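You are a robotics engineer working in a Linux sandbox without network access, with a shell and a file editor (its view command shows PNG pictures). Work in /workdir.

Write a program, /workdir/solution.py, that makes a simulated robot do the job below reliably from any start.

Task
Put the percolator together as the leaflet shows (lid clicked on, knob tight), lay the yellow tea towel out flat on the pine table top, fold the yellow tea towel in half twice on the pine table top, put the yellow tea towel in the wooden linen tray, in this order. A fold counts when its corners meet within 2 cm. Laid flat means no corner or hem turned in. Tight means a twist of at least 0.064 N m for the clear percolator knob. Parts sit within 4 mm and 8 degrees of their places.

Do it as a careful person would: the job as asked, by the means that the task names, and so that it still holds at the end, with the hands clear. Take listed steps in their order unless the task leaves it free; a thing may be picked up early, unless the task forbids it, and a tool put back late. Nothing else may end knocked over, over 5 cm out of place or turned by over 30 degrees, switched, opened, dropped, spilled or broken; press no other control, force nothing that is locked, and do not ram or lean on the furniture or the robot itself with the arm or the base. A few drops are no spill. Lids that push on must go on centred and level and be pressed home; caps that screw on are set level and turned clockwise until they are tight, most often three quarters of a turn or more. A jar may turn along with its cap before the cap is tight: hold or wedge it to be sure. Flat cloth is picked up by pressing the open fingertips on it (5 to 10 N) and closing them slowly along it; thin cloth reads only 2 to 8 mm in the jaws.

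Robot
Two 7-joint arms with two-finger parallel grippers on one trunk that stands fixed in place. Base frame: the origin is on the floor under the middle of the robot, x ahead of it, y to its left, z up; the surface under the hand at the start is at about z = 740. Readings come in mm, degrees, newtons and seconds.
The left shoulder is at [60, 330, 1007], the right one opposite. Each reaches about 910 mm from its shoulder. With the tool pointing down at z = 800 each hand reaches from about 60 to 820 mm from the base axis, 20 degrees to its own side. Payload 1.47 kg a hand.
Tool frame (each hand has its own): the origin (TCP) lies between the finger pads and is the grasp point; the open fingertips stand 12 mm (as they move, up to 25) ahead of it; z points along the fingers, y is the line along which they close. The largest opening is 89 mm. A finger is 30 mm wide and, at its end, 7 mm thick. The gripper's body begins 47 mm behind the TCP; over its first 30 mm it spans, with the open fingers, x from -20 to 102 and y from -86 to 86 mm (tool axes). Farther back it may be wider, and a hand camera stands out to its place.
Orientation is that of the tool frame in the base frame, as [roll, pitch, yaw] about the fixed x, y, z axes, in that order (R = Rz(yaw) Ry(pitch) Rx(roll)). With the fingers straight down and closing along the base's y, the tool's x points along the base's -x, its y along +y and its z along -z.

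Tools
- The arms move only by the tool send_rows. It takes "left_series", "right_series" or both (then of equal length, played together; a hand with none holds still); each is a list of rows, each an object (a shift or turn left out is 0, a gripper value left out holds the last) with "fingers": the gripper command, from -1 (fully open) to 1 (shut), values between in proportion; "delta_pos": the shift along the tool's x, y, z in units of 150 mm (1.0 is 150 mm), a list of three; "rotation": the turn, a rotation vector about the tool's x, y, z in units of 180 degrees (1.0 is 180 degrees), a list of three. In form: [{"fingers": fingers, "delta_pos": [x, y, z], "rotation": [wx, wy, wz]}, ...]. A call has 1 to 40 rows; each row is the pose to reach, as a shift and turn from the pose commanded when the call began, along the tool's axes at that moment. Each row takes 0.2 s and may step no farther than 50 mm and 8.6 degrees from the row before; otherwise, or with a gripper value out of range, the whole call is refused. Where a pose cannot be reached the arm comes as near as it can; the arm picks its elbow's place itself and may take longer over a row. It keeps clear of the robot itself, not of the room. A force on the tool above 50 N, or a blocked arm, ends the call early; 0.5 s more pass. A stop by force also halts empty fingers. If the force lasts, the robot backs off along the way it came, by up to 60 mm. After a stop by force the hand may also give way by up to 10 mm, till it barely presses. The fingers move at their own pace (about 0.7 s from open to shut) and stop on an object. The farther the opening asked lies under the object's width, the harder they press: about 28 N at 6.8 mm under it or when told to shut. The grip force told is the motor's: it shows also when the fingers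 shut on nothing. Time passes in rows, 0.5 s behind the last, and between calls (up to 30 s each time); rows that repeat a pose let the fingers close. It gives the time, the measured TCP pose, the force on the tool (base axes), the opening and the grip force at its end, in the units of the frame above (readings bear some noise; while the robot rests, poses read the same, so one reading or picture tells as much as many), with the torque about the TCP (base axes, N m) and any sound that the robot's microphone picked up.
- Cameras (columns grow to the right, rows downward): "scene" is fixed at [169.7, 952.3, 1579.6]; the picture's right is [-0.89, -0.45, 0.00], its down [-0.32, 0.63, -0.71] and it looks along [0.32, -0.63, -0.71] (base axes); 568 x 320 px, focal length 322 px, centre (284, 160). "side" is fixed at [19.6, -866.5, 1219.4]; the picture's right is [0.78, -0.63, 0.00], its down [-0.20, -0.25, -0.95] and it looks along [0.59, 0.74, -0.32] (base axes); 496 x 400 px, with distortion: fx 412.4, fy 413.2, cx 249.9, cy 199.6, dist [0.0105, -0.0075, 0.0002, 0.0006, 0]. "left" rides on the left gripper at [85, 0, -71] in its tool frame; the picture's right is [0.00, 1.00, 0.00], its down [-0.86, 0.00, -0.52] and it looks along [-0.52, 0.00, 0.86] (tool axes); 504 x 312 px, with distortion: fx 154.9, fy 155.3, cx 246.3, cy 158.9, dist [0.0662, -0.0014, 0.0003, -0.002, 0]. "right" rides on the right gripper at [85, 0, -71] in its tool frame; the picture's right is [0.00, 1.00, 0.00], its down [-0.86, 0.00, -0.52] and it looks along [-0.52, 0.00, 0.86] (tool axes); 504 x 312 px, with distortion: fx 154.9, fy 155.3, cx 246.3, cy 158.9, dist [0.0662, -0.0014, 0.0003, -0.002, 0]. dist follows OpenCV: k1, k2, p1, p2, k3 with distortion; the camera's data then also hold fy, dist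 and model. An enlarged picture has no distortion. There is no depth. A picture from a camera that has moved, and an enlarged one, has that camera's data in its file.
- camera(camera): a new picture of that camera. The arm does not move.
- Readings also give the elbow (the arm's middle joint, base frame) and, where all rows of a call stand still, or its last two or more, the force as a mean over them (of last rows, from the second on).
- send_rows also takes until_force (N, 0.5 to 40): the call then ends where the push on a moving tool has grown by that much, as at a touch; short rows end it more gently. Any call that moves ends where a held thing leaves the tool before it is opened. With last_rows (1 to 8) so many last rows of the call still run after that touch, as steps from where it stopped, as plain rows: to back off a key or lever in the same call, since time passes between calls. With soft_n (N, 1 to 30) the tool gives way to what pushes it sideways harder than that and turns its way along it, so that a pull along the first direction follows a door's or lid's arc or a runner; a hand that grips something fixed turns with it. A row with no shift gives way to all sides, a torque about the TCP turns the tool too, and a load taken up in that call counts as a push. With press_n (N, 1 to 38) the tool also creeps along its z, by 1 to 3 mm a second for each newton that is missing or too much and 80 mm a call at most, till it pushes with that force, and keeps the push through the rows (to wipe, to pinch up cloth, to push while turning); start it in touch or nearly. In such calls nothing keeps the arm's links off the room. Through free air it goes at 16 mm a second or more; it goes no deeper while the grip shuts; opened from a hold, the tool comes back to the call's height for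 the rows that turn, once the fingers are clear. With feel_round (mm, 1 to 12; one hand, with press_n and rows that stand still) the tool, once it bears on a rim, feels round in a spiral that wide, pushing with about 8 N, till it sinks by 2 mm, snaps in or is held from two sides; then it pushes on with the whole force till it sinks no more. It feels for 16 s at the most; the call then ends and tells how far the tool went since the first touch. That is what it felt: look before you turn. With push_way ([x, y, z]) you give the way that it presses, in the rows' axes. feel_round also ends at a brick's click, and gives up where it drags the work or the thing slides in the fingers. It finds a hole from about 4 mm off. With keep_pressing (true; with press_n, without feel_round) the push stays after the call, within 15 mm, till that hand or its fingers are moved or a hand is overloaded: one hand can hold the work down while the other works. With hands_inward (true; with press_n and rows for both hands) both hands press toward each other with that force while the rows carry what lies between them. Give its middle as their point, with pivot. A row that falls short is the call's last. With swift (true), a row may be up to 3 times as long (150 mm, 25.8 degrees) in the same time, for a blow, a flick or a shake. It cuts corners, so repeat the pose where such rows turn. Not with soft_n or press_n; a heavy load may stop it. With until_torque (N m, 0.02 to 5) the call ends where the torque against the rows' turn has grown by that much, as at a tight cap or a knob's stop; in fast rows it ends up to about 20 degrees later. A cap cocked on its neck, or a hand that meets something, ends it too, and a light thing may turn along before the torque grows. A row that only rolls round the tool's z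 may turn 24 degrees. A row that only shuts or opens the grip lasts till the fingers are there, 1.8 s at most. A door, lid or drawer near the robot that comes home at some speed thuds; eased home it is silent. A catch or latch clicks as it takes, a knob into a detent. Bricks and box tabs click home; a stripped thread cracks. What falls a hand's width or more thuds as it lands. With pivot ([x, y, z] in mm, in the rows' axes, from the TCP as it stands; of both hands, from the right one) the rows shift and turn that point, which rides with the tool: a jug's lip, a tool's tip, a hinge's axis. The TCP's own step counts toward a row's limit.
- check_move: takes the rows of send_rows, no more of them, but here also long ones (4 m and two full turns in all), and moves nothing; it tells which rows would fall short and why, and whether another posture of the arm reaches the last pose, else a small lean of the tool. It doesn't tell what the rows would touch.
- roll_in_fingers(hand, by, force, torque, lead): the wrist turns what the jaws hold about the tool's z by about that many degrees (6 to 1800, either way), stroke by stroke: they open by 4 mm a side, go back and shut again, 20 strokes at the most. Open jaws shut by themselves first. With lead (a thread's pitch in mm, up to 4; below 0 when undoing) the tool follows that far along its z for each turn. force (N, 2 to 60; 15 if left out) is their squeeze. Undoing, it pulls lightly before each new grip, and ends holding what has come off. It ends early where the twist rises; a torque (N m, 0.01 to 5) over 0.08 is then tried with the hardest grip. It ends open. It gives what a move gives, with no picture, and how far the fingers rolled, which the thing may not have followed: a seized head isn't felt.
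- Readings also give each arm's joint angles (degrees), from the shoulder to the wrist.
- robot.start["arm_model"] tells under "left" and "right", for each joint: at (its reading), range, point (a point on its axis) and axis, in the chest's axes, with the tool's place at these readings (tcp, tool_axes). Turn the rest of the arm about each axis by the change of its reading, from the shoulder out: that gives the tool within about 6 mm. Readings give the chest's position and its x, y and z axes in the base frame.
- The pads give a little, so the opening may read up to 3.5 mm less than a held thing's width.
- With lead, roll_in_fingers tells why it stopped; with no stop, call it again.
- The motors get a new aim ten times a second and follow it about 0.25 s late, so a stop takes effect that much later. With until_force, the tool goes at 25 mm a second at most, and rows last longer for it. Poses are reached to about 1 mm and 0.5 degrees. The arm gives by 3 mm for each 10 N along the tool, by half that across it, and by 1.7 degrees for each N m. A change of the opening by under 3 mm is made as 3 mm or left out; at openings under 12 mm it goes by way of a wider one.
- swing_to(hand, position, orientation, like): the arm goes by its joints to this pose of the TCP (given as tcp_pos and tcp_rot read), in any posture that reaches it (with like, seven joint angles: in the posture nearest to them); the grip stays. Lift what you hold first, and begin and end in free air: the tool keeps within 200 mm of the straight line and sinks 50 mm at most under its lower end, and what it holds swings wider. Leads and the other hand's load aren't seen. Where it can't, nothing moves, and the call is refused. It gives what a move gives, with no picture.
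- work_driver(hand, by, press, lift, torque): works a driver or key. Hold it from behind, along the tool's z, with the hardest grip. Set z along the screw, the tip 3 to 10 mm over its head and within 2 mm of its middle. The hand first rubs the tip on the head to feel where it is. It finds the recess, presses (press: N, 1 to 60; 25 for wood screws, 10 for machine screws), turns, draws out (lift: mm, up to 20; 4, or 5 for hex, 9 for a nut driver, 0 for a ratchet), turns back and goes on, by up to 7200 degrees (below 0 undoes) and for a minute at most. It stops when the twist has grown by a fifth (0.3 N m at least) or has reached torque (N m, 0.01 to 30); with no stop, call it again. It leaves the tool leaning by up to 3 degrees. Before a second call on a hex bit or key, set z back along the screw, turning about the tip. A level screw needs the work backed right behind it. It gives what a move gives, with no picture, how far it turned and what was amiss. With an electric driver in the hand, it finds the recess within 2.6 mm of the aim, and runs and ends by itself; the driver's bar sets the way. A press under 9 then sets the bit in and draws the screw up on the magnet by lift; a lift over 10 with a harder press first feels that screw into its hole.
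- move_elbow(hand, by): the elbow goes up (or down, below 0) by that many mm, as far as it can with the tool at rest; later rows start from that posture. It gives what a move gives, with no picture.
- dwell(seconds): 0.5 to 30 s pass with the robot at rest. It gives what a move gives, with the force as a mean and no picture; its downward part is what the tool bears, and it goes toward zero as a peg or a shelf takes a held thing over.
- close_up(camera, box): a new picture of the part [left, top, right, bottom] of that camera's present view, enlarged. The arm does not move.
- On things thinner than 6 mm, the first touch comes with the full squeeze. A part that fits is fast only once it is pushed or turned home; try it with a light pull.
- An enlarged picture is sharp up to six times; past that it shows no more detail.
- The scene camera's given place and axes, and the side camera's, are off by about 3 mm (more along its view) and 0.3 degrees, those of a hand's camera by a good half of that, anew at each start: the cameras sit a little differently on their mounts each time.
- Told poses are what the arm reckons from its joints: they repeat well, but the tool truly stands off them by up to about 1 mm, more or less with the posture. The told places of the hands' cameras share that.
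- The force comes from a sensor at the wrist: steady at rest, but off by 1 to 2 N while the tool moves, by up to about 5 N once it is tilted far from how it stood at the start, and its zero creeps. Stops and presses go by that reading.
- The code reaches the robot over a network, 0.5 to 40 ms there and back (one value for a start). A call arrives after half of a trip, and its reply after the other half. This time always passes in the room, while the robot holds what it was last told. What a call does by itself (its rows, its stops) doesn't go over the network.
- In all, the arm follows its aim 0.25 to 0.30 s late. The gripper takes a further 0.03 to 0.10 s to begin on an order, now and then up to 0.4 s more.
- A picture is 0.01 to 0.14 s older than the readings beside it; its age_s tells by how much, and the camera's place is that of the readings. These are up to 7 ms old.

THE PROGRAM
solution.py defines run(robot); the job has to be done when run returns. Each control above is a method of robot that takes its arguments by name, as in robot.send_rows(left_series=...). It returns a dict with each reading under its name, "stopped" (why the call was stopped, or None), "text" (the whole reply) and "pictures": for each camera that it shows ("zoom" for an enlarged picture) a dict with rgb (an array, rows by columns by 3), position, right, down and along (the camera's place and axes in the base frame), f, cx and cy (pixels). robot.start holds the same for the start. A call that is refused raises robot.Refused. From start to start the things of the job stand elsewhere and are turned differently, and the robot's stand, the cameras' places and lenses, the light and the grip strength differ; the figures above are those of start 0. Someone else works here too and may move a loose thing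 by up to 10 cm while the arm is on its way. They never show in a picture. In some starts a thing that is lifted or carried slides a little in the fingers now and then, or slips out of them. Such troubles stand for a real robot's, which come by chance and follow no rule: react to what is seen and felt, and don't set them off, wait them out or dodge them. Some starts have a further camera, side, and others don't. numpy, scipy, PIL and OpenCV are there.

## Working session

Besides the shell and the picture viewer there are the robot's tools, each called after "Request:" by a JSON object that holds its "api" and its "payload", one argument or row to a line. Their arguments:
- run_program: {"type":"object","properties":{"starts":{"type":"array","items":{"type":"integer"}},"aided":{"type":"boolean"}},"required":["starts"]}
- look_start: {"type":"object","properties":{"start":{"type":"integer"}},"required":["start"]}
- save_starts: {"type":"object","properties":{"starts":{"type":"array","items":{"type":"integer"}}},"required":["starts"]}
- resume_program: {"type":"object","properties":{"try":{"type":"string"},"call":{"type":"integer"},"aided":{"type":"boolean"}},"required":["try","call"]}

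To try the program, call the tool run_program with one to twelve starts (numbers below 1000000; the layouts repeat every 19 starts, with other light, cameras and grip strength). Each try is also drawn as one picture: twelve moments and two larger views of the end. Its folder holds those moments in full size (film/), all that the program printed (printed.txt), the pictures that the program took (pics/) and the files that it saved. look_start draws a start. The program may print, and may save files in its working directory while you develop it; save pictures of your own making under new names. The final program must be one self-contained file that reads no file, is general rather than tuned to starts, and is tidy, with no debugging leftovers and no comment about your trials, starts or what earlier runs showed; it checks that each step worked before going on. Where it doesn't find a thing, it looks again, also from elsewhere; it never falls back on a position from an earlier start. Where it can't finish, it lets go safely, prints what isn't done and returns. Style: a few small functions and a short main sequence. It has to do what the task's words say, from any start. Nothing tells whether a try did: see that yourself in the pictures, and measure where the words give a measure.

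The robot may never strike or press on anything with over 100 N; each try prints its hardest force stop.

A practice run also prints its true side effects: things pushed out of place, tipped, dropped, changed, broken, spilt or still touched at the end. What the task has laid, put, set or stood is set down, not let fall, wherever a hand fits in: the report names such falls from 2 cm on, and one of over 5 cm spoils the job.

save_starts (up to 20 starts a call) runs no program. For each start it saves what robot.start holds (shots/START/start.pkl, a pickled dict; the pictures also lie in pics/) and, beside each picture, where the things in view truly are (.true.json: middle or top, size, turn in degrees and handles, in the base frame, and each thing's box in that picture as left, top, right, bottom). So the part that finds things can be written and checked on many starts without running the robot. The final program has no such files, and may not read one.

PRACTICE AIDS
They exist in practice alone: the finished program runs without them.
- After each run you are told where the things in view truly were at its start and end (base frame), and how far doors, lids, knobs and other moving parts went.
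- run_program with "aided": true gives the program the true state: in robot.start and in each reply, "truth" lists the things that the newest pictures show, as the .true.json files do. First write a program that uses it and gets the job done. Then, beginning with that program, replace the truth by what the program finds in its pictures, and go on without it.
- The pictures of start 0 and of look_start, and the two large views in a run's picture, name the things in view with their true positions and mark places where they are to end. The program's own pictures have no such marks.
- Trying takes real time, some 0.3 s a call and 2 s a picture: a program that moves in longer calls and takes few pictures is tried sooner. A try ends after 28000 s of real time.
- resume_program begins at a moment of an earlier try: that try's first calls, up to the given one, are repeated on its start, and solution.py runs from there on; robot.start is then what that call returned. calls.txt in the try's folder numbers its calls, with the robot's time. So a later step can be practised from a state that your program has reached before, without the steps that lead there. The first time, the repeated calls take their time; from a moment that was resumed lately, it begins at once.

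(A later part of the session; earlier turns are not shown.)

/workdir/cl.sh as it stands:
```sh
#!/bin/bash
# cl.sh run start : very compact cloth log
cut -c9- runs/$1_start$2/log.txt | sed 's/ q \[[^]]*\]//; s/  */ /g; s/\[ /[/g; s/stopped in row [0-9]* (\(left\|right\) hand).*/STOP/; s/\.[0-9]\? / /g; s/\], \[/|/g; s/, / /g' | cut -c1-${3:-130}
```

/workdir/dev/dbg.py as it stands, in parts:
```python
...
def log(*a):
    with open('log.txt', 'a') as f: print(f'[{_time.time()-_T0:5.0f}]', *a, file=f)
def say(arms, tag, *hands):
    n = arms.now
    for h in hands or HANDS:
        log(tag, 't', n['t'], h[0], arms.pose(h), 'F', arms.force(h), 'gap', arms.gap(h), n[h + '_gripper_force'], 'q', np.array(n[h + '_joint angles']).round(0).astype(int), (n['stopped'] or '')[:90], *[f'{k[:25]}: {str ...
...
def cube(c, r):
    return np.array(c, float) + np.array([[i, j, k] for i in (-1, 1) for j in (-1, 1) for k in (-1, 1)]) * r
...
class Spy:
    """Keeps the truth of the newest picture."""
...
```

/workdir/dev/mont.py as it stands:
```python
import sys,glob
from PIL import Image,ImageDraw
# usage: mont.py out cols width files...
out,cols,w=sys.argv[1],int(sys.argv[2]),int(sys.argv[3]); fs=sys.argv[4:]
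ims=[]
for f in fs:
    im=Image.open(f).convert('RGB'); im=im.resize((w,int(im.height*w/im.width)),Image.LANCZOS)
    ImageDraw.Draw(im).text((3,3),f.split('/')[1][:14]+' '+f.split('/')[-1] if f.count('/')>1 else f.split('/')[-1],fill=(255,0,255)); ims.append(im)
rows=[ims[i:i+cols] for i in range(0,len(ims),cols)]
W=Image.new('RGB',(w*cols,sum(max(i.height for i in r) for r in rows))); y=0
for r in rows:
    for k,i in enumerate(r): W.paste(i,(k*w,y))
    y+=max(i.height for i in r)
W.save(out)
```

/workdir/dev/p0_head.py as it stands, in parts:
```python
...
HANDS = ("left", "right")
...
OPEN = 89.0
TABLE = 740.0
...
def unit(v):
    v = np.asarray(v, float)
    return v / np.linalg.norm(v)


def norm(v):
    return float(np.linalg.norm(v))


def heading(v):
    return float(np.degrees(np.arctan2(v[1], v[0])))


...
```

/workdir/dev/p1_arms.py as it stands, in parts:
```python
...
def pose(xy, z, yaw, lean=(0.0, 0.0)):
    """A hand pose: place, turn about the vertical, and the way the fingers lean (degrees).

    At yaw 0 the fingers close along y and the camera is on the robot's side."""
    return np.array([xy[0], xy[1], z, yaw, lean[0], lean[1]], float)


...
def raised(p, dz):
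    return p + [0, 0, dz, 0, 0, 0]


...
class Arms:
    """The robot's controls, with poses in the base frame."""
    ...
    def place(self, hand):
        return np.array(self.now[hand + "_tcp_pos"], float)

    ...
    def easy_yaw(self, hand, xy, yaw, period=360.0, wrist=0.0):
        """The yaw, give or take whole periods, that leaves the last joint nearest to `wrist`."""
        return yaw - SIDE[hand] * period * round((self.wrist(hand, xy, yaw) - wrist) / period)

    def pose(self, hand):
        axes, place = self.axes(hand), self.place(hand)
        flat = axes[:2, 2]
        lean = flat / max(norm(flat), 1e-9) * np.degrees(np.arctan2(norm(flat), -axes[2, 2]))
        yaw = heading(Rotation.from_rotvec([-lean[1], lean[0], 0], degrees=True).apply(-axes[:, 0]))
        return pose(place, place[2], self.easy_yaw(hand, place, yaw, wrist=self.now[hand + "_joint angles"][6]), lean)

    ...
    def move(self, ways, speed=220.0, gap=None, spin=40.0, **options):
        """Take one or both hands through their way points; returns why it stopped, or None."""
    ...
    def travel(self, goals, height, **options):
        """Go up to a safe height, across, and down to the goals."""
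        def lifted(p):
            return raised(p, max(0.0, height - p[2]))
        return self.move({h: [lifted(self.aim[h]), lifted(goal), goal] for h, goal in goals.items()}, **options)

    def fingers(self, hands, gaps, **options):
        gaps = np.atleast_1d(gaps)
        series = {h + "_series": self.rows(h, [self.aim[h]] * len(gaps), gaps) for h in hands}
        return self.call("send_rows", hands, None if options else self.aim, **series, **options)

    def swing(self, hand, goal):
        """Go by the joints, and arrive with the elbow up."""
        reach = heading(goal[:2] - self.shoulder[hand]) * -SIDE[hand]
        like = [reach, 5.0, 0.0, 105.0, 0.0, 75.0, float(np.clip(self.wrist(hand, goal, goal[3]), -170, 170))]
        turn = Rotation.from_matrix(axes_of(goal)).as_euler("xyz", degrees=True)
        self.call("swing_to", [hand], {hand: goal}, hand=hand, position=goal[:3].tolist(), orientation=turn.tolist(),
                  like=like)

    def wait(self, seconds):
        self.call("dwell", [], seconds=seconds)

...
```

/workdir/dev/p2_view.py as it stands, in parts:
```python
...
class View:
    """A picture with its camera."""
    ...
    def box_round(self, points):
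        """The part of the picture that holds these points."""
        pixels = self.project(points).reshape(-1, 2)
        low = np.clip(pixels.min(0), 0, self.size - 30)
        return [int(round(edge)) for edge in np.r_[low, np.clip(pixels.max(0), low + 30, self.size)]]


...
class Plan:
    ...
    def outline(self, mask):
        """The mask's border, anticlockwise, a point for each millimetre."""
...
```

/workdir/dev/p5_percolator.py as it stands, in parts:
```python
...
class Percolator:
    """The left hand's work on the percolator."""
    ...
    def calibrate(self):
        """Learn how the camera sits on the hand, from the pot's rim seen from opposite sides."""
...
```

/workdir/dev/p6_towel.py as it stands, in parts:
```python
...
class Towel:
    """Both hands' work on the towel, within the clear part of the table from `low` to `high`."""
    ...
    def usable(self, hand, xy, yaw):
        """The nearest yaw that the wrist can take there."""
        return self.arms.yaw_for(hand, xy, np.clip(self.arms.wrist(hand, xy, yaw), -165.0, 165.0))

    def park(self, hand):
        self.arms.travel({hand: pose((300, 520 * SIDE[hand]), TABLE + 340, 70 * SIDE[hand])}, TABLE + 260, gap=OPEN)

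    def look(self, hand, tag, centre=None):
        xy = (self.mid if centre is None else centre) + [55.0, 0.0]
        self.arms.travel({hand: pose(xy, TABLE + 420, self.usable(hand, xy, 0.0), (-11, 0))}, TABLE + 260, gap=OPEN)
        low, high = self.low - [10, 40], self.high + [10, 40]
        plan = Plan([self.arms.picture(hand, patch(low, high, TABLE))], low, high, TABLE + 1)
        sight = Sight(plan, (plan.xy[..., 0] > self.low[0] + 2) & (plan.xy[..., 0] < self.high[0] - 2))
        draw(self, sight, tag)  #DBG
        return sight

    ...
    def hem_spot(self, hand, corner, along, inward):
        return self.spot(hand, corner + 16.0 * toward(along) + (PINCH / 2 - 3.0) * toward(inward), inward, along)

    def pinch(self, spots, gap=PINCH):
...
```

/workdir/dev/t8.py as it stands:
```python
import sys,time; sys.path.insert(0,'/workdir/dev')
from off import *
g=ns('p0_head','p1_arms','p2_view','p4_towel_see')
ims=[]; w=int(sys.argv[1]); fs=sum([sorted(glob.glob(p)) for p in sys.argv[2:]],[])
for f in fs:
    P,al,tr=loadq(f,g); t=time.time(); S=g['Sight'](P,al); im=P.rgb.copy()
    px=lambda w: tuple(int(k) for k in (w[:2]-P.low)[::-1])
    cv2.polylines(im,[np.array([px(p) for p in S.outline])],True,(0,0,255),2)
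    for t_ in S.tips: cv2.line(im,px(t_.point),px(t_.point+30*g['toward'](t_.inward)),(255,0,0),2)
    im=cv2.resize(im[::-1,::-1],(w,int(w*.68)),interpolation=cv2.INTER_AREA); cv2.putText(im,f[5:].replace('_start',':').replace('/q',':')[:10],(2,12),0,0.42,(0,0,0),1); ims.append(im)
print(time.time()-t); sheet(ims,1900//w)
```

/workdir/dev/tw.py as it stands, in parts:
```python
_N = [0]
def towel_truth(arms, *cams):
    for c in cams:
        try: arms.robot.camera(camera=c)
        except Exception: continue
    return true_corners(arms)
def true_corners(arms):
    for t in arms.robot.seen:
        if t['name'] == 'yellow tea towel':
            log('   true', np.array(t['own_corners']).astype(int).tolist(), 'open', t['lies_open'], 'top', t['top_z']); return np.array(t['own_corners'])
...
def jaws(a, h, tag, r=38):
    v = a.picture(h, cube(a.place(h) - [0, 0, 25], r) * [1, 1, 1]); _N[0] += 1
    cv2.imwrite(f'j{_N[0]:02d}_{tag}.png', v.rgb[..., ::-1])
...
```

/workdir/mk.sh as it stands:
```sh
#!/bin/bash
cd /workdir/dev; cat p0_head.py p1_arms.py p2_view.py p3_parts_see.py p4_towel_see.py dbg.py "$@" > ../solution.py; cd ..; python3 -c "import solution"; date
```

View /workdir/m0.png

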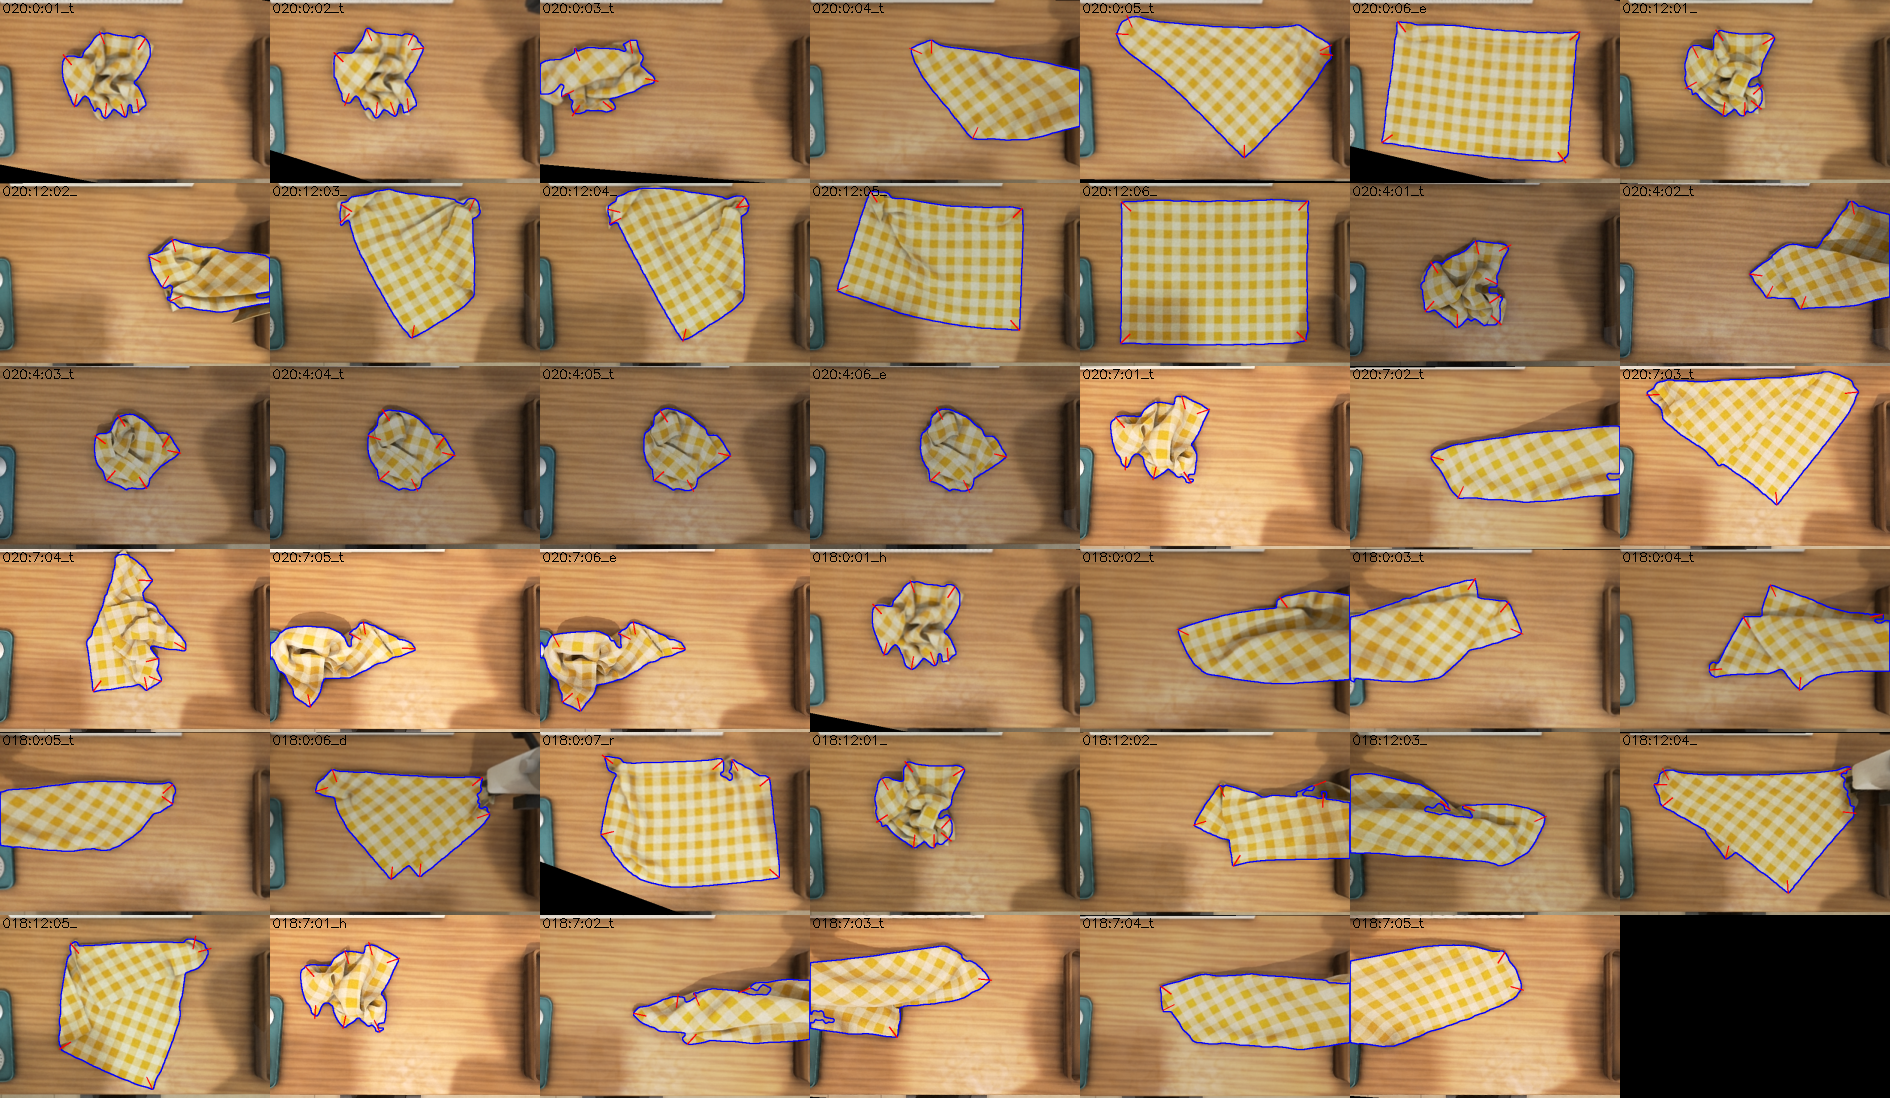

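```bash
cd /workdir
head -1 runs/020_start12/log.txt; tail -2 runs/020_start12/calls.txt
python3 - <<'E'
s=open('dev/p6_towel.py').read()
s=s.replace('''        xy = (self.mid if centre is None else centre) + [55.0, 0.0]
        self.arms.travel({hand: pose(xy, TABLE + 420, self.usable(hand, xy, 0.0), (-11, 0))}, TABLE + 260, gap=OPEN)''','''        xy = np.array([self.low[0] + 210.0, (self.mid if centre is None else centre)[1]])
        self.arms.travel({hand: pose(xy, TABLE + 380, self.usable(hand, xy, 0.0), (-8, 0))}, TABLE + 260, gap=OPEN)''')
open('dev/p6_towel.py','w').write(s)
E
cat > dev/e12.py <<'E'
def rect(S):
    box = cv2.boxPoints(cv2.minAreaRect(S.outline.astype(np.float32)))
    box = box[np.argsort(box[:, 0])]
    near, far = [p[np.argsort(-p[:, 1])] for p in (box[:2], box[2:])]
    def snap(p):
        t = min(S.tips, key=lambda t: norm(t.point - p)); return t.point if norm(t.point - p) < 25 else p
    return np.array([snap(p) for p in (*near, *far)])   # near left, near right, far left, far right
def run(robot):
    a = Arms(Spy(robot)); tw = Towel(a, (215, -353), (640, 197))
    tw.park('right'); Percolator(a).calibrate()
    S = tw.look('left', 'flat'); c = rect(S); log(c.tolist())
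    # iron the far corners
    P = {'left': pose(c[2] + [-45, -14], TABLE + 25 + 3.5, 90), 'right': pose(c[3] + [-45, 14], TABLE + 25 + 3.5, -90)}
    a.travel(P, TABLE + 150, gap=0); say(a, 'down')
    a.move({h: p + [55, 0, 0, 0, 0, 0] for h, p in P.items()}, speed=40); say(a, 'ironed')
    a.move({h: raised(a.aim[h], 100) for h in HANDS}); tw.park('right')
    S = tw.look('left', 'ironed'); c = rect(S); log(c.round(1).tolist())
    spots = {'left': tw.hem_spot('left', c[0], heading(c[1] - c[0]), heading(c[2] - c[0])), 'right': tw.hem_spot('right', c[1], heading(c[0] - c[1]), heading(c[3] - c[1]))}
    tw.pinch(spots); towel_truth(a, 'scene', 'side')
    for h in HANDS: jaws(a, h, 'held')
    run = {'left': c[2] - c[0], 'right': c[3] - c[1]}
    def at(s, z): return {h: pose(spots[h][:2] + (s - 14) * unit(run[h]), TABLE + 25 + z, spots[h][3]) for h in HANDS}
    L = np.mean([norm(r) for r in run.values()])
    def go(*st): a.move({h: [at(*s)[h] for s in st] for h in HANDS}, speed=80)
    go((60, 40), (L / 2, L / 2 - 36)); towel_truth(a, 'scene', 'side')
    go((L - 70, 38), (L - 36, 7)); towel_truth(a, 'scene', 'side'); say(a, 'placed')
    a.fingers(HANDS, 20); towel_truth(a, 'scene', 'side')
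    go((L + 10, 7)); go((L + 10, 100)); tw.park('right')
    S = tw.look('left', 'fold1'); log(rect(S).round(1).tolist())
E
./mk.sh p5_percolator.py p6_towel.py tw.py e12.py
```

```text
[   19] zone [ 215. -356.] [623.5 194. ]
83 194.8 s camera
84 194.8 s close_up
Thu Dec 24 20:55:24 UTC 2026
```

Request:
{"api": "resume_program", "payload": {
  "try": "020_start12",
  "call": 84,
  "aided": true
}}

```text
start 12: the program ran to its end; ended at 284 s after 52 calls; force stops 0; side effects: linen box was pushed out of place; picture: runs/021_start12/film.png
truly, at the start (base frame, mm): percolator pot middle [561.0, 339.0, 802.0], turned -48.0 degrees; pump stem middle [406.0, 251.0, 808.0], turned -87.0 degrees; grounds basket middle [399.0, 343.0, 764.0], turned -87.0 degrees; spreader plate middle [296.0, 260.0, 750.0], turned -87.0 degrees; percolator lid middle [293.0, 385.0, 756.0], turned -87.0 degrees; clear percolator knob middle [397.0, 432.0, 758.0], turned -87.0 degrees; yellow tea towel middle [452.0, -18.0, 765.0], its own corners [[366.0, -88.0, 741.0], [435.0, 27.0, 743.0], [410.0, 65.0, 742.0], [537.0, -123.0, 741.0]], 21% lying open; pine table top top [620.0, -2.0, 740.0], turned 90.0 degrees; linen box top [452.0, -253.0, 746.0], turned -83.0 degrees; wooden linen tray middle [452.0, -253.0, 762.0], turned -83.0 degrees; draining tray middle [344.0, 338.0, 746.0], turned -87.0 degrees; percolator leaflet middle [720.0, -2.0, 873.0], turned -90.0 degrees
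truly, at the end (base frame, mm): percolator pot middle [561.0, 339.0, 802.0], turned -48.0 degrees; pump stem middle [406.0, 251.0, 808.0], turned -87.0 degrees; grounds basket middle [399.0, 343.0, 764.0], turned -87.0 degrees; spreader plate middle [296.0, 260.0, 750.0], turned -87.0 degrees; percolator lid middle [293.0, 385.0, 756.0], turned -87.0 degrees; clear percolator knob middle [397.0, 432.0, 758.0], turned -87.0 degrees; yellow tea towel middle [515.0, -80.0, 742.0], its own corners [[586.0, 135.0, 758.0], [584.0, -284.0, 762.0], [600.0, -296.0, 742.0], [590.0, 136.0, 749.0]], 51% lying open; pine table top top [620.0, -2.0, 740.0], turned 90.0 degrees; linen box top [395.0, -469.0, 746.0], turned -90.0 degrees; wooden linen tray middle [395.0, -469.0, 762.0], turned -90.0 degrees; ginger tin middle [385.0, -735.0, 778.0], turned -95.0 degrees; nutmeg tin middle [465.0, -735.0, 778.0], turned -84.0 degrees; percolator leaflet middle [722.0, -2.0, 873.0], turned -90.0 degrees; paprika tin middle [390.0, -830.0, 778.0], turned -86.0 degrees; moving label middle [605.0, -715.0, 815.0], turned -90.0 degrees
```

```bash
cd /workdir; ./cl.sh 021 12 170 | grep -v seen; ls runs/021_start12 runs/021_start12/pics | head -60 | tr '\n' ' '; cd runs/021_start12; python3 ../../dev/mont.py ../../m0.png 3 600 p0*.png j*.png
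```

```text
shift [0 -0 0.7]
 true [[258 140 746|263 -292 741|584 -296 756|583 136 757]] open 1 top 757.0
LOOK1 flat area 1.046 hems [1.15 1.13]
[[258.30354014011124 140.24627435058312|261.86751445387085 -294.0427606780152|592.7568170476675 138.3809252947128|593.6523275514649 -297.8481171054313]]
down t 238 l [547 125 768 90 -0 0.2] F [0 0 -0.1] gap 0 15 
down t 238 r [550 -283 768 -89 0 0 ] F [0 -0 0.5] gap 0 16 
ironed t 240 l [602 124 768 90 -0 0.2] F [0 0 -0.2] gap 0 15 
ironed t 240 r [604 -283 768 -90 0 -0 ] F [0 -0 0.6] gap 0 16 
 true [[258 140 746|263 -292 741|592 -296 750|590 136 752]] open 1 top 752.0
LOOK2 ironed area 1.049 hems [1.13 1.12]
[[258.6 140.0|262.5 -295.0|597.5 138.2|598.8 -298.5]]
shut t 263 l [274 123 765 89 0 -0.2] F [-3 0 15.3] gap 2 19 
shut t 263 r [278 -279 766 -90 0 0.2] F [1 0 5.3] gap 3 4 
 true [[273 142 764|276 -291 763|576 -296 749|571 139 752]] open 0.96 top 779.0
 true [[427 140 872|431 -291 872|576 -296 749|571 139 752]] open 0.53 top 888.0
 true [[559 139 746|564 -294 746|592 -298 749|587 137 752]] open 0.52 top 762.0
placed t 271 l [560 122 771 89 -0 -0.1] F [-0 0 0.3] gap 2 19 
placed t 271 r [564 -282 771 -90 0 0.1] F [-0 -0 0.5] gap 2 3 
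 true [[550 138 746|555 -291 747|592 -298 749|587 137 752]] open 0.52 top 762.0
 true [[586 135 758|584 -284 762|600 -296 742|590 136 749]] open 0.51 top 762.0
LOOK5 fold1 area 0.534 hems [1.13 1.11]
[[427.8 139.7|437.6 -303.6|593.1 135.9|599.4 -295.4]]
runs/021_start12: calls.txt film film.png j03_held.png j04_held.png log.txt p01_flat.png p02_ironed.png p05_fold1.png pics printed.txt q01_flat.npz q02_ironed.npz q05_fold1.npz solution.py  runs/021_start12/pics: 109_zoom.json 109_zoom.png 114_left.json 114_left.png 115_zoom.json 115_zoom.png 116_left.json 116_left.png 117_zoom.json 117_zoom.png 120_left.json 120_left.png 121_zoom.json 121_zoom.png 123_left.json 123_left.png 124_zoom.json 124_zoom.png 127_left.json 127_left.png 128_zoom.json 128_zoom.png 131_left.json 131_left.png 132_zoom.json 132_zoom.png 139_left.json 139_left.png 140_zoom.json 140_zoom.png 146_scene.json 146_scene.png 147_side.json 147_side.png 148_left.json 148_left.png 149_zoom.json 149_zoom.png 150_right.json 150_right.png 151_zoom.json 151_zoom.png 
```

View /workdir/m0.png

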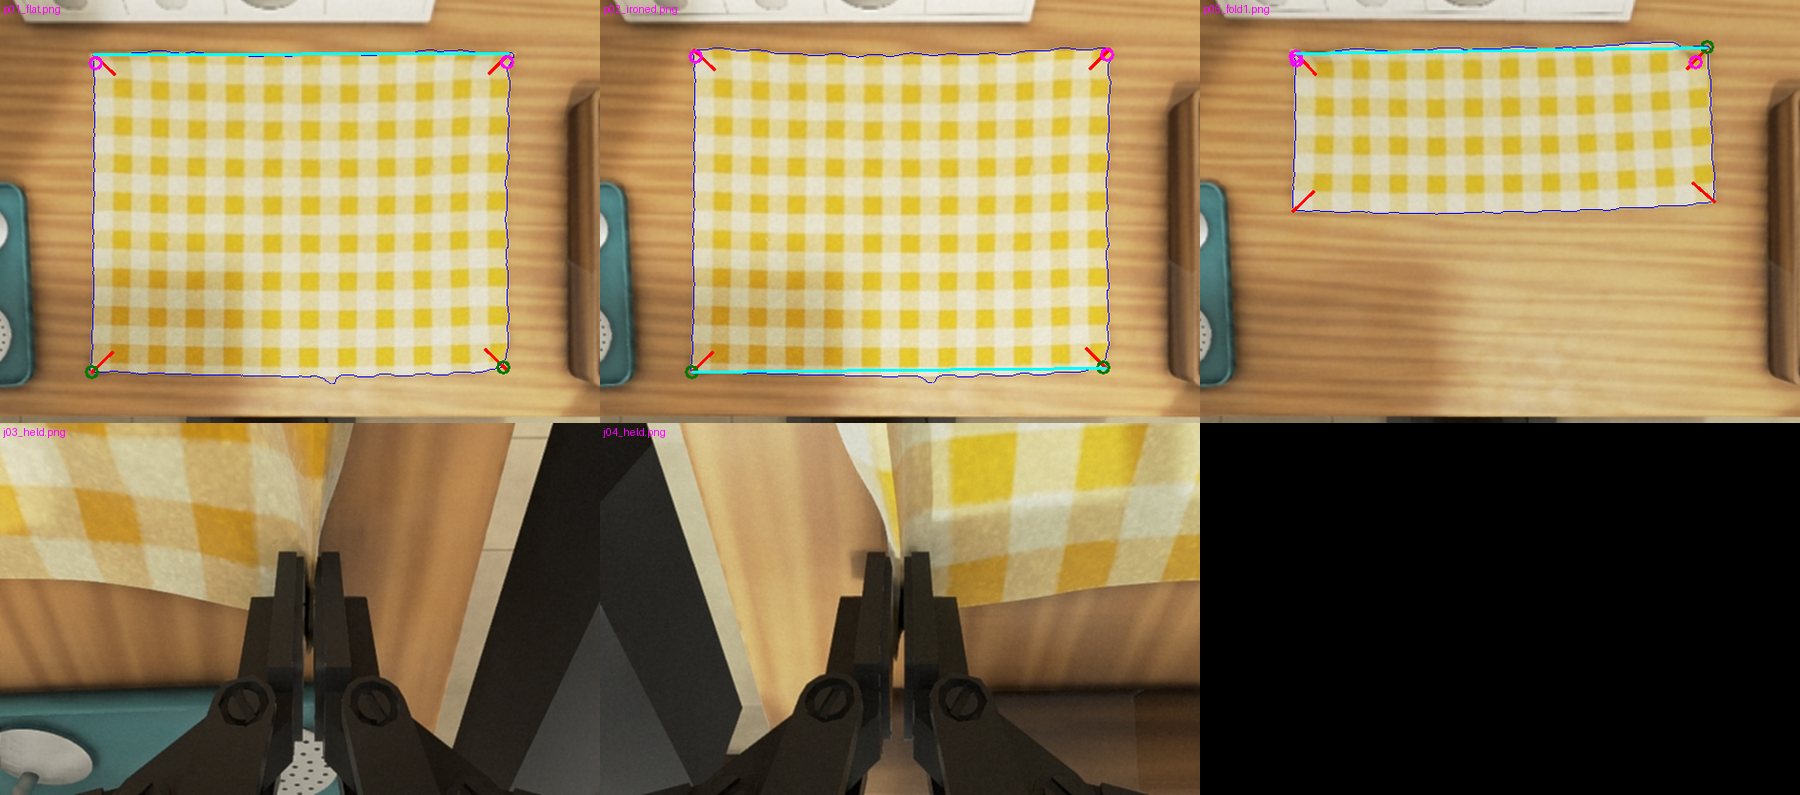

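```bash
cd /workdir; tail -1 runs/021_start12/calls.txt
cat > dev/e13.py <<'E'
def rect(S):
    box = cv2.boxPoints(cv2.minAreaRect(S.outline.astype(np.float32)))
    box = box[np.argsort(box[:, 0])]
    near, far = [p[np.argsort(-p[:, 1])] for p in (box[:2], box[2:])]
    def snap(p):
        t = min(S.tips, key=lambda t: norm(t.point - p)); return t.point if norm(t.point - p) < 25 else p
    return np.array([snap(p) for p in (*near, *far)])   # near left, near right, far left, far right
def side(a, xy, tag, r=150):
    cam = 'side'
    v = View(a.robot.camera(camera=cam)['pictures'][cam], 0); true_corners(a); _N[0] += 1
    cv2.imwrite(f'j{_N[0]:02d}_{tag}.png', a.robot.close_up(camera=cam, box=v.box_round(cube(xy, r) * [1, 1, 1]))['pictures']['zoom']['rgb'][..., ::-1])
def run(robot):
    a = Arms(Spy(robot)); tw = Towel(a, (215, -353), (640, 197))
    S = tw.look('left', 'f1'); c = rect(S); tw.park('left')
    start, end = (c[1] + c[3]) / 2, (c[0] + c[2]) / 2; u = unit(end - start); L = norm(end - start)
    G = 40.0
    spot = pose(start + (G / 2 - 3) * u, TABLE + 2, a.easy_yaw('right', start, heading(u) - 90, wrist=-150))
    tw.pinch({'right': spot}, G); side(a, np.r_[start, 780], 'held', 100)
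    def at(s, z): return pose(start + s * u, TABLE + 27 + z, spot[3])
    def go(*st): a.move({'right': [at(*s) for s in st]}, speed=80)
    go((60, 40), (L / 2, L / 2 - 36)); side(a, np.r_[start + L / 2 * u, 850], 'top', 140)
    go((L - 80, 38), (L - 46, 9)); side(a, np.r_[end, 780], 'placed', 100); say(a, 'placed', 'right')
    a.fingers(['right'], 20)
    go((L + 10, 9)); go((L + 10, 100)); side(a, np.r_[end, 780], 'ironed', 100); tw.park('right')
    S = tw.look('left', 'fold2'); log(rect(S).round(1).tolist())
E
./mk.sh p5_percolator.py p6_towel.py tw.py e13.py
```

```text
136 283.9 s close_up
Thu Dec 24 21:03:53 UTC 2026
```

Request:
{"api": "resume_program", "payload": {
  "try": "021_start12",
  "call": 136,
  "aided": true
}}

```text
start 12: the program ran to its end; ended at 322 s after 26 calls; force stops 0; side effects: linen box was pushed out of place; picture: runs/022_start12/film.png
truly, at the start (base frame, mm): percolator pot middle [561.0, 339.0, 802.0], turned -48.0 degrees; pump stem middle [406.0, 251.0, 808.0], turned -87.0 degrees; grounds basket middle [399.0, 343.0, 764.0], turned -87.0 degrees; spreader plate middle [296.0, 260.0, 750.0], turned -87.0 degrees; percolator lid middle [293.0, 385.0, 756.0], turned -87.0 degrees; clear percolator knob middle [397.0, 432.0, 758.0], turned -87.0 degrees; yellow tea towel middle [452.0, -18.0, 765.0], its own corners [[366.0, -88.0, 741.0], [435.0, 27.0, 743.0], [410.0, 65.0, 742.0], [537.0, -123.0, 741.0]], 21% lying open; pine table top top [620.0, -2.0, 740.0], turned 90.0 degrees; linen box top [452.0, -253.0, 746.0], turned -83.0 degrees; wooden linen tray middle [452.0, -253.0, 762.0], turned -83.0 degrees; draining tray middle [344.0, 338.0, 746.0], turned -87.0 degrees; percolator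 leaflet middle [720.0, -2.0, 873.0], turned -90.0 degrees
truly, at the end (base frame, mm): percolator pot middle [561.0, 339.0, 802.0], turned -48.0 degrees; pump stem middle [406.0, 251.0, 808.0], turned -87.0 degrees; grounds basket middle [399.0, 343.0, 764.0], turned -87.0 degrees; spreader plate middle [296.0, 260.0, 750.0], turned -87.0 degrees; percolator lid middle [293.0, 385.0, 756.0], turned -87.0 degrees; clear percolator knob middle [397.0, 432.0, 758.0], turned -87.0 degrees; yellow tea towel middle [513.0, 45.0, 746.0], its own corners [[598.0, 121.0, 747.0], [545.0, 146.0, 741.0], [581.0, 169.0, 760.0], [595.0, 122.0, 744.0]], 28% lying open; pine table top top [620.0, -2.0, 740.0], turned 90.0 degrees; linen box top [395.0, -469.0, 746.0], turned -90.0 degrees; wooden linen tray middle [395.0, -469.0, 762.0], turned -90.0 degrees; ginger tin middle [385.0, -735.0, 778.0], turned -95.0 degrees; nutmeg tin middle [465.0, -735.0, 778.0], turned -84.0 degrees; percolator leaflet middle [722.0, -2.0, 873.0], turned -90.0 degrees; paprika tin middle [390.0, -830.0, 778.0], turned -86.0 degrees; moving label middle [605.0, -715.0, 815.0], turned -90.0 degrees
```

```bash
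cd /workdir; ./cl.sh 022 12 170 | grep -v seen; cd runs/022_start12; python3 ../../dev/mont.py ../../m0.png 3 500 p0*.png j*.png
```

```text
 true [[586 135 758|584 -284 762|600 -296 742|590 136 749]] open 0.51 top 762.0
LOOK1 f1 area 0.536 hems [1.12 1.12]
shut t 298 r [518 -281 766 1 0 0.2] F [0 0 6.1] gap 5 20 
 true [[590 117 756|549 -279 809|579 -302 786|592 118 748]] open 0.48 top 809.0
 true [[590 117 756|543 -55 955|580 -94 940|592 118 748]] open 0.27 top 955.0
 true [[591 120 757|532 116 756|576 99 754|594 121 748]] open 0.24 top 787.0
placed t 308 r [511 92 776 0 0 0 ] F [-0 -0 3.2] gap 5 19 
 true [[598 121 747|545 146 741|581 169 760|595 122 744]] open 0.28 top 767.0
 true [[598 121 747|545 146 741|581 169 760|595 122 744]] open 0.28 top 767.0
LOOK6 fold2 area 0.286 hems []
[[434.3 178.5|431.4 -62.6|593.4 179.4|611.6 -60.6]]
```

View /workdir/m0.png

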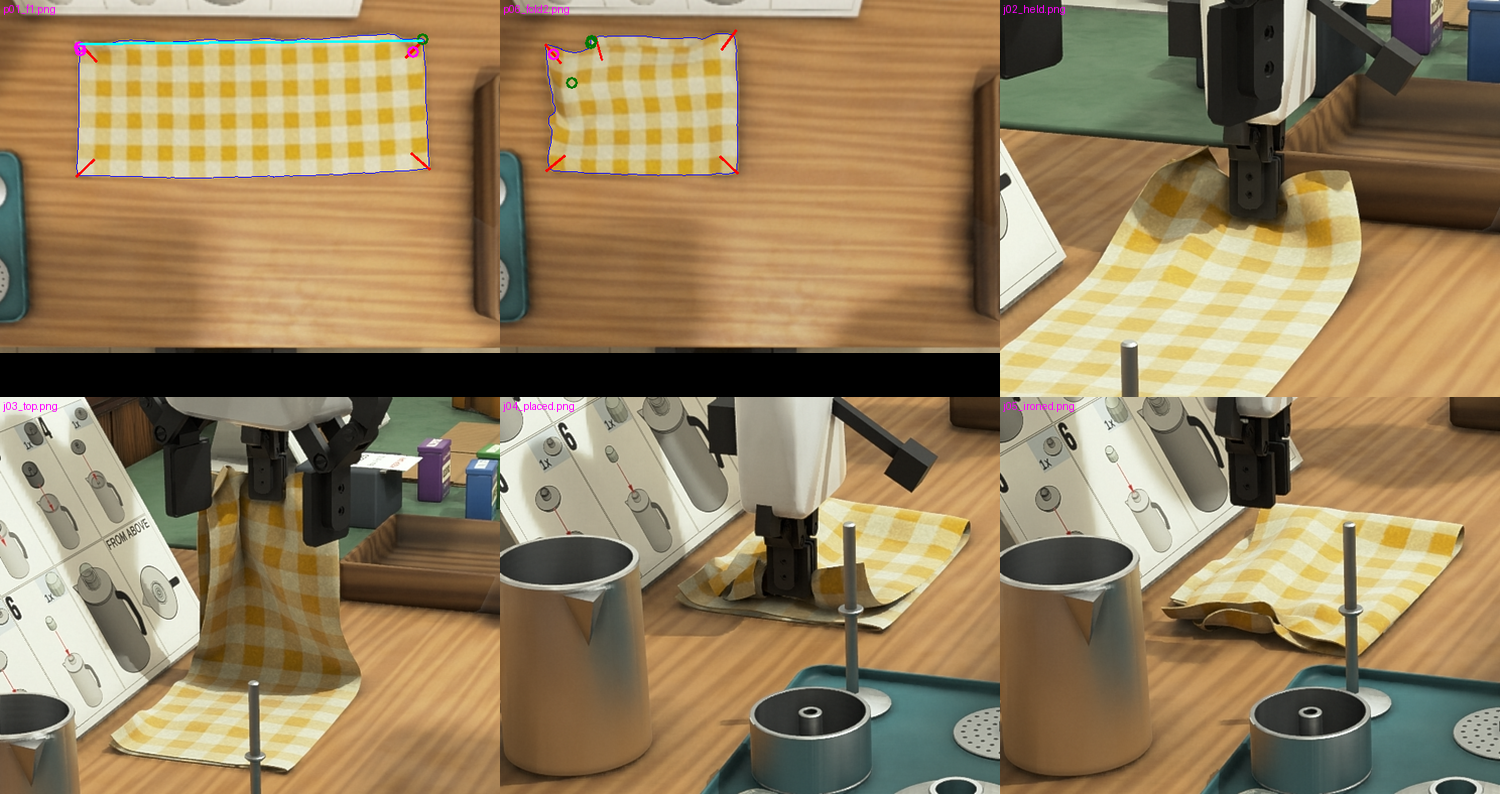

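```bash
cd /workdir
python3 - <<'E'
s=open('dev/e13.py').read()
a=s.index('def rect'); b=s.index('def run')
open('dev/tw.py','a').write(s[a:b])
E
cat > dev/e14.py <<'E'
def run(robot):
    a = Arms(Spy(robot)); tw = Towel(a, (215, -353), (640, 197))
    S = tw.look('left', 'f1'); c = rect(S); tw.park('left')
    m = c.mean(0); u = unit(c[0] + c[2] - c[1] - c[3]); G = 50.0
    spot = pose(m, TABLE + 2, a.easy_yaw('right', m, heading(u) - 90, wrist=-150))
    tw.pinch({'right': spot}, G); side(a, np.r_[m, 780], 'held', 130)
    def at(s, z): return pose(m + s * u, TABLE + 25 + z, spot[3])
    def go(*st, v=80): a.move({'right': [at(*s) for s in st]}, speed=v)
    go((0, 230)); side(a, np.r_[m, 860], 'top', 140)
    go((130, 230)); a.wait(1); side(a, np.r_[m + 130 * u, 860], 'top', 140)
    go((130, 205), (50, 165)); side(a, np.r_[m + 60 * u, 840], 'touch', 140)
    go((-120, 40), (-160, 10)); side(a, np.r_[m - 60 * u, 780], 'placed', 120); say(a, 'placed', 'right')
    a.fingers(['right'], 30)
    go((-200, 10)); go((-200, 100)); side(a, np.r_[m - 60 * u, 780], 'ironed', 120); tw.park('right')
    S = tw.look('left', 'fold2'); log(rect(S).round(1).tolist())
E
./mk.sh p5_percolator.py p6_towel.py tw.py e14.py
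```

```text
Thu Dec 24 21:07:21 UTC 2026
```

Request:
{"api": "resume_program", "payload": {
  "try": "021_start12",
  "call": 136,
  "aided": true
}}

```text
start 12: the program ran to its end; ended at 332 s after 33 calls; force stops 0; side effects: linen box was pushed out of place; picture: runs/023_start12/film.png
truly, at the start (base frame, mm): percolator pot middle [561.0, 339.0, 802.0], turned -48.0 degrees; pump stem middle [406.0, 251.0, 808.0], turned -87.0 degrees; grounds basket middle [399.0, 343.0, 764.0], turned -87.0 degrees; spreader plate middle [296.0, 260.0, 750.0], turned -87.0 degrees; percolator lid middle [293.0, 385.0, 756.0], turned -87.0 degrees; clear percolator knob middle [397.0, 432.0, 758.0], turned -87.0 degrees; yellow tea towel middle [452.0, -18.0, 765.0], its own corners [[366.0, -88.0, 741.0], [435.0, 27.0, 743.0], [410.0, 65.0, 742.0], [537.0, -123.0, 741.0]], 21% lying open; pine table top top [620.0, -2.0, 740.0], turned 90.0 degrees; linen box top [452.0, -253.0, 746.0], turned -83.0 degrees; wooden linen tray middle [452.0, -253.0, 762.0], turned -83.0 degrees; draining tray middle [344.0, 338.0, 746.0], turned -87.0 degrees; percolator leaflet middle [720.0, -2.0, 873.0], turned -90.0 degrees
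truly, at the end (base frame, mm): percolator pot middle [561.0, 339.0, 802.0], turned -48.0 degrees; pump stem middle [406.0, 251.0, 808.0], turned -87.0 degrees; grounds basket middle [399.0, 343.0, 764.0], turned -87.0 degrees; spreader plate middle [296.0, 260.0, 750.0], turned -87.0 degrees; percolator lid middle [293.0, 385.0, 756.0], turned -87.0 degrees; clear percolator knob middle [397.0, 432.0, 758.0], turned -87.0 degrees; yellow tea towel middle [498.0, -147.0, 747.0], its own corners [[581.0, -41.0, 741.0], [533.0, -61.0, 741.0], [526.0, -24.0, 741.0], [537.0, -19.0, 749.0]], 28% lying open; pine table top top [620.0, -2.0, 740.0], turned 90.0 degrees; linen box top [395.0, -469.0, 746.0], turned -90.0 degrees; wooden linen tray middle [395.0, -469.0, 762.0], turned -90.0 degrees; ginger tin middle [385.0, -735.0, 778.0], turned -95.0 degrees; nutmeg tin middle [465.0, -735.0, 778.0], turned -84.0 degrees; percolator leaflet middle [722.0, -2.0, 873.0], turned -90.0 degrees; paprika tin middle [390.0, -830.0, 778.0], turned -86.0 degrees; moving label middle [605.0, -715.0, 815.0], turned -90.0 degrees
```

```bash
cd /workdir; ./cl.sh 023 12 170 | grep -v seen; cd runs/023_start12; python3 ../../dev/mont.py ../../m0.png 4 420 j*.png p0[2-9]*.png
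```

```text
 true [[586 135 758|584 -284 762|600 -296 742|590 136 749]] open 0.51 top 762.0
LOOK1 f1 area 0.536 hems [1.12 1.12]
shut t 303 r [515 -79 766 0 -0 0.3] F [0 0 7 ] gap 4 4 
 true [[585 118 755|575 -266 763|589 -280 742|583 121 749]] open 0.46 top 799.0
 true [[573 -50 767|533 -104 769|519 -79 741|531 -53 747]] open 0.08 top 992.0
 true [[576 82 768|536 27 768|516 53 741|524 73 746]] open 0.08 top 991.0
 true [[582 68 741|531 17 741|518 58 741|514 77 741]] open 0.14 top 932.0
 true [[579 -34 741|533 -61 741|524 -24 741|536 -19 748]] open 0.27 top 787.0
placed t 319 r [517 -239 776 0 0 0.3] F [0 0 3.2] gap 4 4 
 true [[581 -41 741|533 -61 741|526 -24 741|537 -19 749]] open 0.28 top 764.0
 true [[581 -41 741|533 -61 741|526 -24 741|537 -19 749]] open 0.28 top 764.0
LOOK8 fold2 area 0.297 hems []
[[394.9 -42.2|441.8 -274.7|583.3 -20.1|608.1 -258.2]]
```

View /workdir/m0.png

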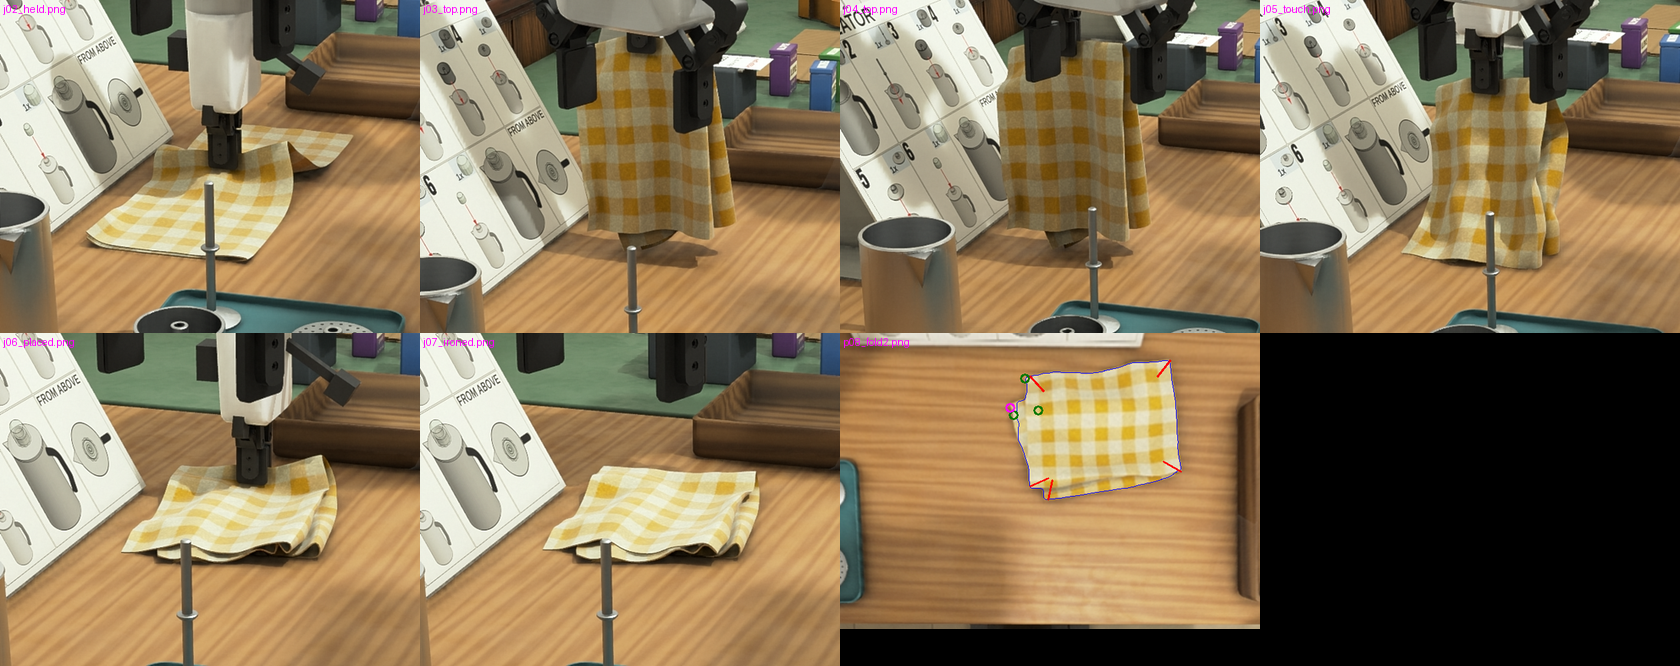

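```bash
cd /workdir
cat > dev/e15.py <<'E'
def run(robot):
    a = Arms(Spy(robot)); tw = Towel(a, (215, -353), (640, 197))
    a.swing('left', pose((380, 330), 1080, 45)); a.swing('right', pose((380, -330), 1080, -45))
    for xn, d, ln, lf in ((255, 140, 0, 0), (298, 140, 0, 0), (298, 140, 8, -8), (340, 140, 0, 0)):
        for way in (-1, 1):
            def at(y, z=940): return {'left': pose((xn, y), z, 0, (ln, 0)), 'right': pose((xn + d, y), z, -180, (lf, 0))}
            a.move({'left': pose((xn, 200), 940, 0), 'right': pose((xn + d, -200), 940, -180)})
            out = []
            for y in range(0, 400, 50):
                r = a.move(at(way * y, 940 if way < 0 else 960), speed=150)
                err = [round(norm(a.place(h) - at(way * y, 940 if way < 0 else 960)[h][:3])) for h in HANDS]
                if y == 100 and xn == 255: robot.camera(camera='scene'); robot.camera(camera='side')
                if r or max(err) > 3:
                    out.append((way * y, r, err, [str(v)[:120] for k, v in a.now.items() if 'reach' in k])); break
            log('RES', xn, d, ln, lf, way, out)
            a.move(at(0))
E
./mk.sh p5_percolator.py p6_towel.py tw.py e15.py
```

```text
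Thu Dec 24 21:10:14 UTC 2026
```

Request:
{"api": "run_program", "payload": {
  "starts": [12],
  "aided": true
}}

```text
start 12: the program ran to its end; ended at 102 s after 66 calls; force stops 0; side effects: none; picture: runs/024_start12/film.png
truly, at the start (base frame, mm): percolator pot middle [561.0, 339.0, 802.0], turned -48.0 degrees; pump stem middle [406.0, 251.0, 808.0], turned -87.0 degrees; grounds basket middle [399.0, 343.0, 764.0], turned -87.0 degrees; spreader plate middle [296.0, 260.0, 750.0], turned -87.0 degrees; percolator lid middle [293.0, 385.0, 756.0], turned -87.0 degrees; clear percolator knob middle [397.0, 432.0, 758.0], turned -87.0 degrees; yellow tea towel middle [452.0, -18.0, 765.0], its own corners [[366.0, -88.0, 741.0], [435.0, 27.0, 743.0], [410.0, 65.0, 742.0], [537.0, -123.0, 741.0]], 21% lying open; pine table top top [620.0, -2.0, 740.0], turned 90.0 degrees; linen box top [452.0, -253.0, 746.0], turned -83.0 degrees; wooden linen tray middle [452.0, -253.0, 762.0], turned -83.0 degrees; draining tray middle [344.0, 338.0, 746.0], turned -87.0 degrees; percolator leaflet middle [720.0, -2.0, 873.0], turned -90.0 degrees
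truly, at the end (base frame, mm): percolator pot middle [561.0, 339.0, 802.0], turned -48.0 degrees; pump stem middle [406.0, 251.0, 808.0], turned -87.0 degrees; grounds basket middle [399.0, 343.0, 764.0], turned -87.0 degrees; spreader plate middle [296.0, 260.0, 750.0], turned -87.0 degrees; percolator lid middle [293.0, 385.0, 756.0], turned -87.0 degrees; clear percolator knob middle [397.0, 432.0, 758.0], turned -87.0 degrees; yellow tea towel middle [452.0, -18.0, 765.0], its own corners [[366.0, -88.0, 741.0], [435.0, 27.0, 743.0], [410.0, 65.0, 742.0], [537.0, -123.0, 741.0]], 21% lying open; pine table top top [620.0, -2.0, 740.0], turned 90.0 degrees; linen box top [452.0, -253.0, 746.0], turned -83.0 degrees; percolator leaflet middle [720.0, -2.0, 873.0], turned -90.0 degrees; wooden linen tray middle [452.0, -253.0, 762.0], turned -83.0 degrees; draining tray middle [344.0, 338.0, 746.0], turned -87.0 degrees
```

```bash
cd /workdir; grep RES runs/024_start12/log.txt | cut -c9-300; cd runs/024_start12; python3 ../../dev/mont.py ../../m0.png 4 420 pics/*scene.png pics/*side.png
```

```text
RES 255 140 0 0 -1 [(-50, 'out of reach', [31, 25], ['row 1 (row 1: the arm would meet the other arm; short by 6.0 mm and 0.0 degrees)'])]
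RES 255 140 0 0 1 [(300, 'out of reach', [0, 23], ['row 2 (row 2: the arm is stretched; short by 23.0 mm and 0.0 degrees)'])]
RES 298 140 0 0 -1 [(-300, 'out of reach', [46, 25], ['row 1 (row 1: the arm would meet the other arm; short by 20.0 mm and 0.0 degrees)'])]
RES 298 140 0 0 1 [(300, 'out of reach', [25, 49], ['row 1 (row 1: the arm is stretched; short by 24.0 mm and 0.0 degrees)'])]
RES 298 140 8 -8 -1 [(-300, 'out of reach', [21, 0], ['row 2 (row 2: the arm would meet the other arm; short by 21.0 mm and 0.0 degrees)'])]
RES 298 140 8 -8 1 [(250, 'out of reach', [0, 25], ['row 2 (row 2: the arm is stretched; short by 25.0 mm and 0.0 degrees)'])]
RES 340 140 0 0 -1 [(-100, None, [6, 1], ['row 2 (row 2: the arm would meet the other arm; short by 6.0 mm and 0.0 degrees)'])]
RES 340 140 0 0 1 [(250, 'out of reach', [25, 29], ['row 1 (row 1: the arm is stretched; short by 3.0 mm and 0.0 degrees)'])]
```

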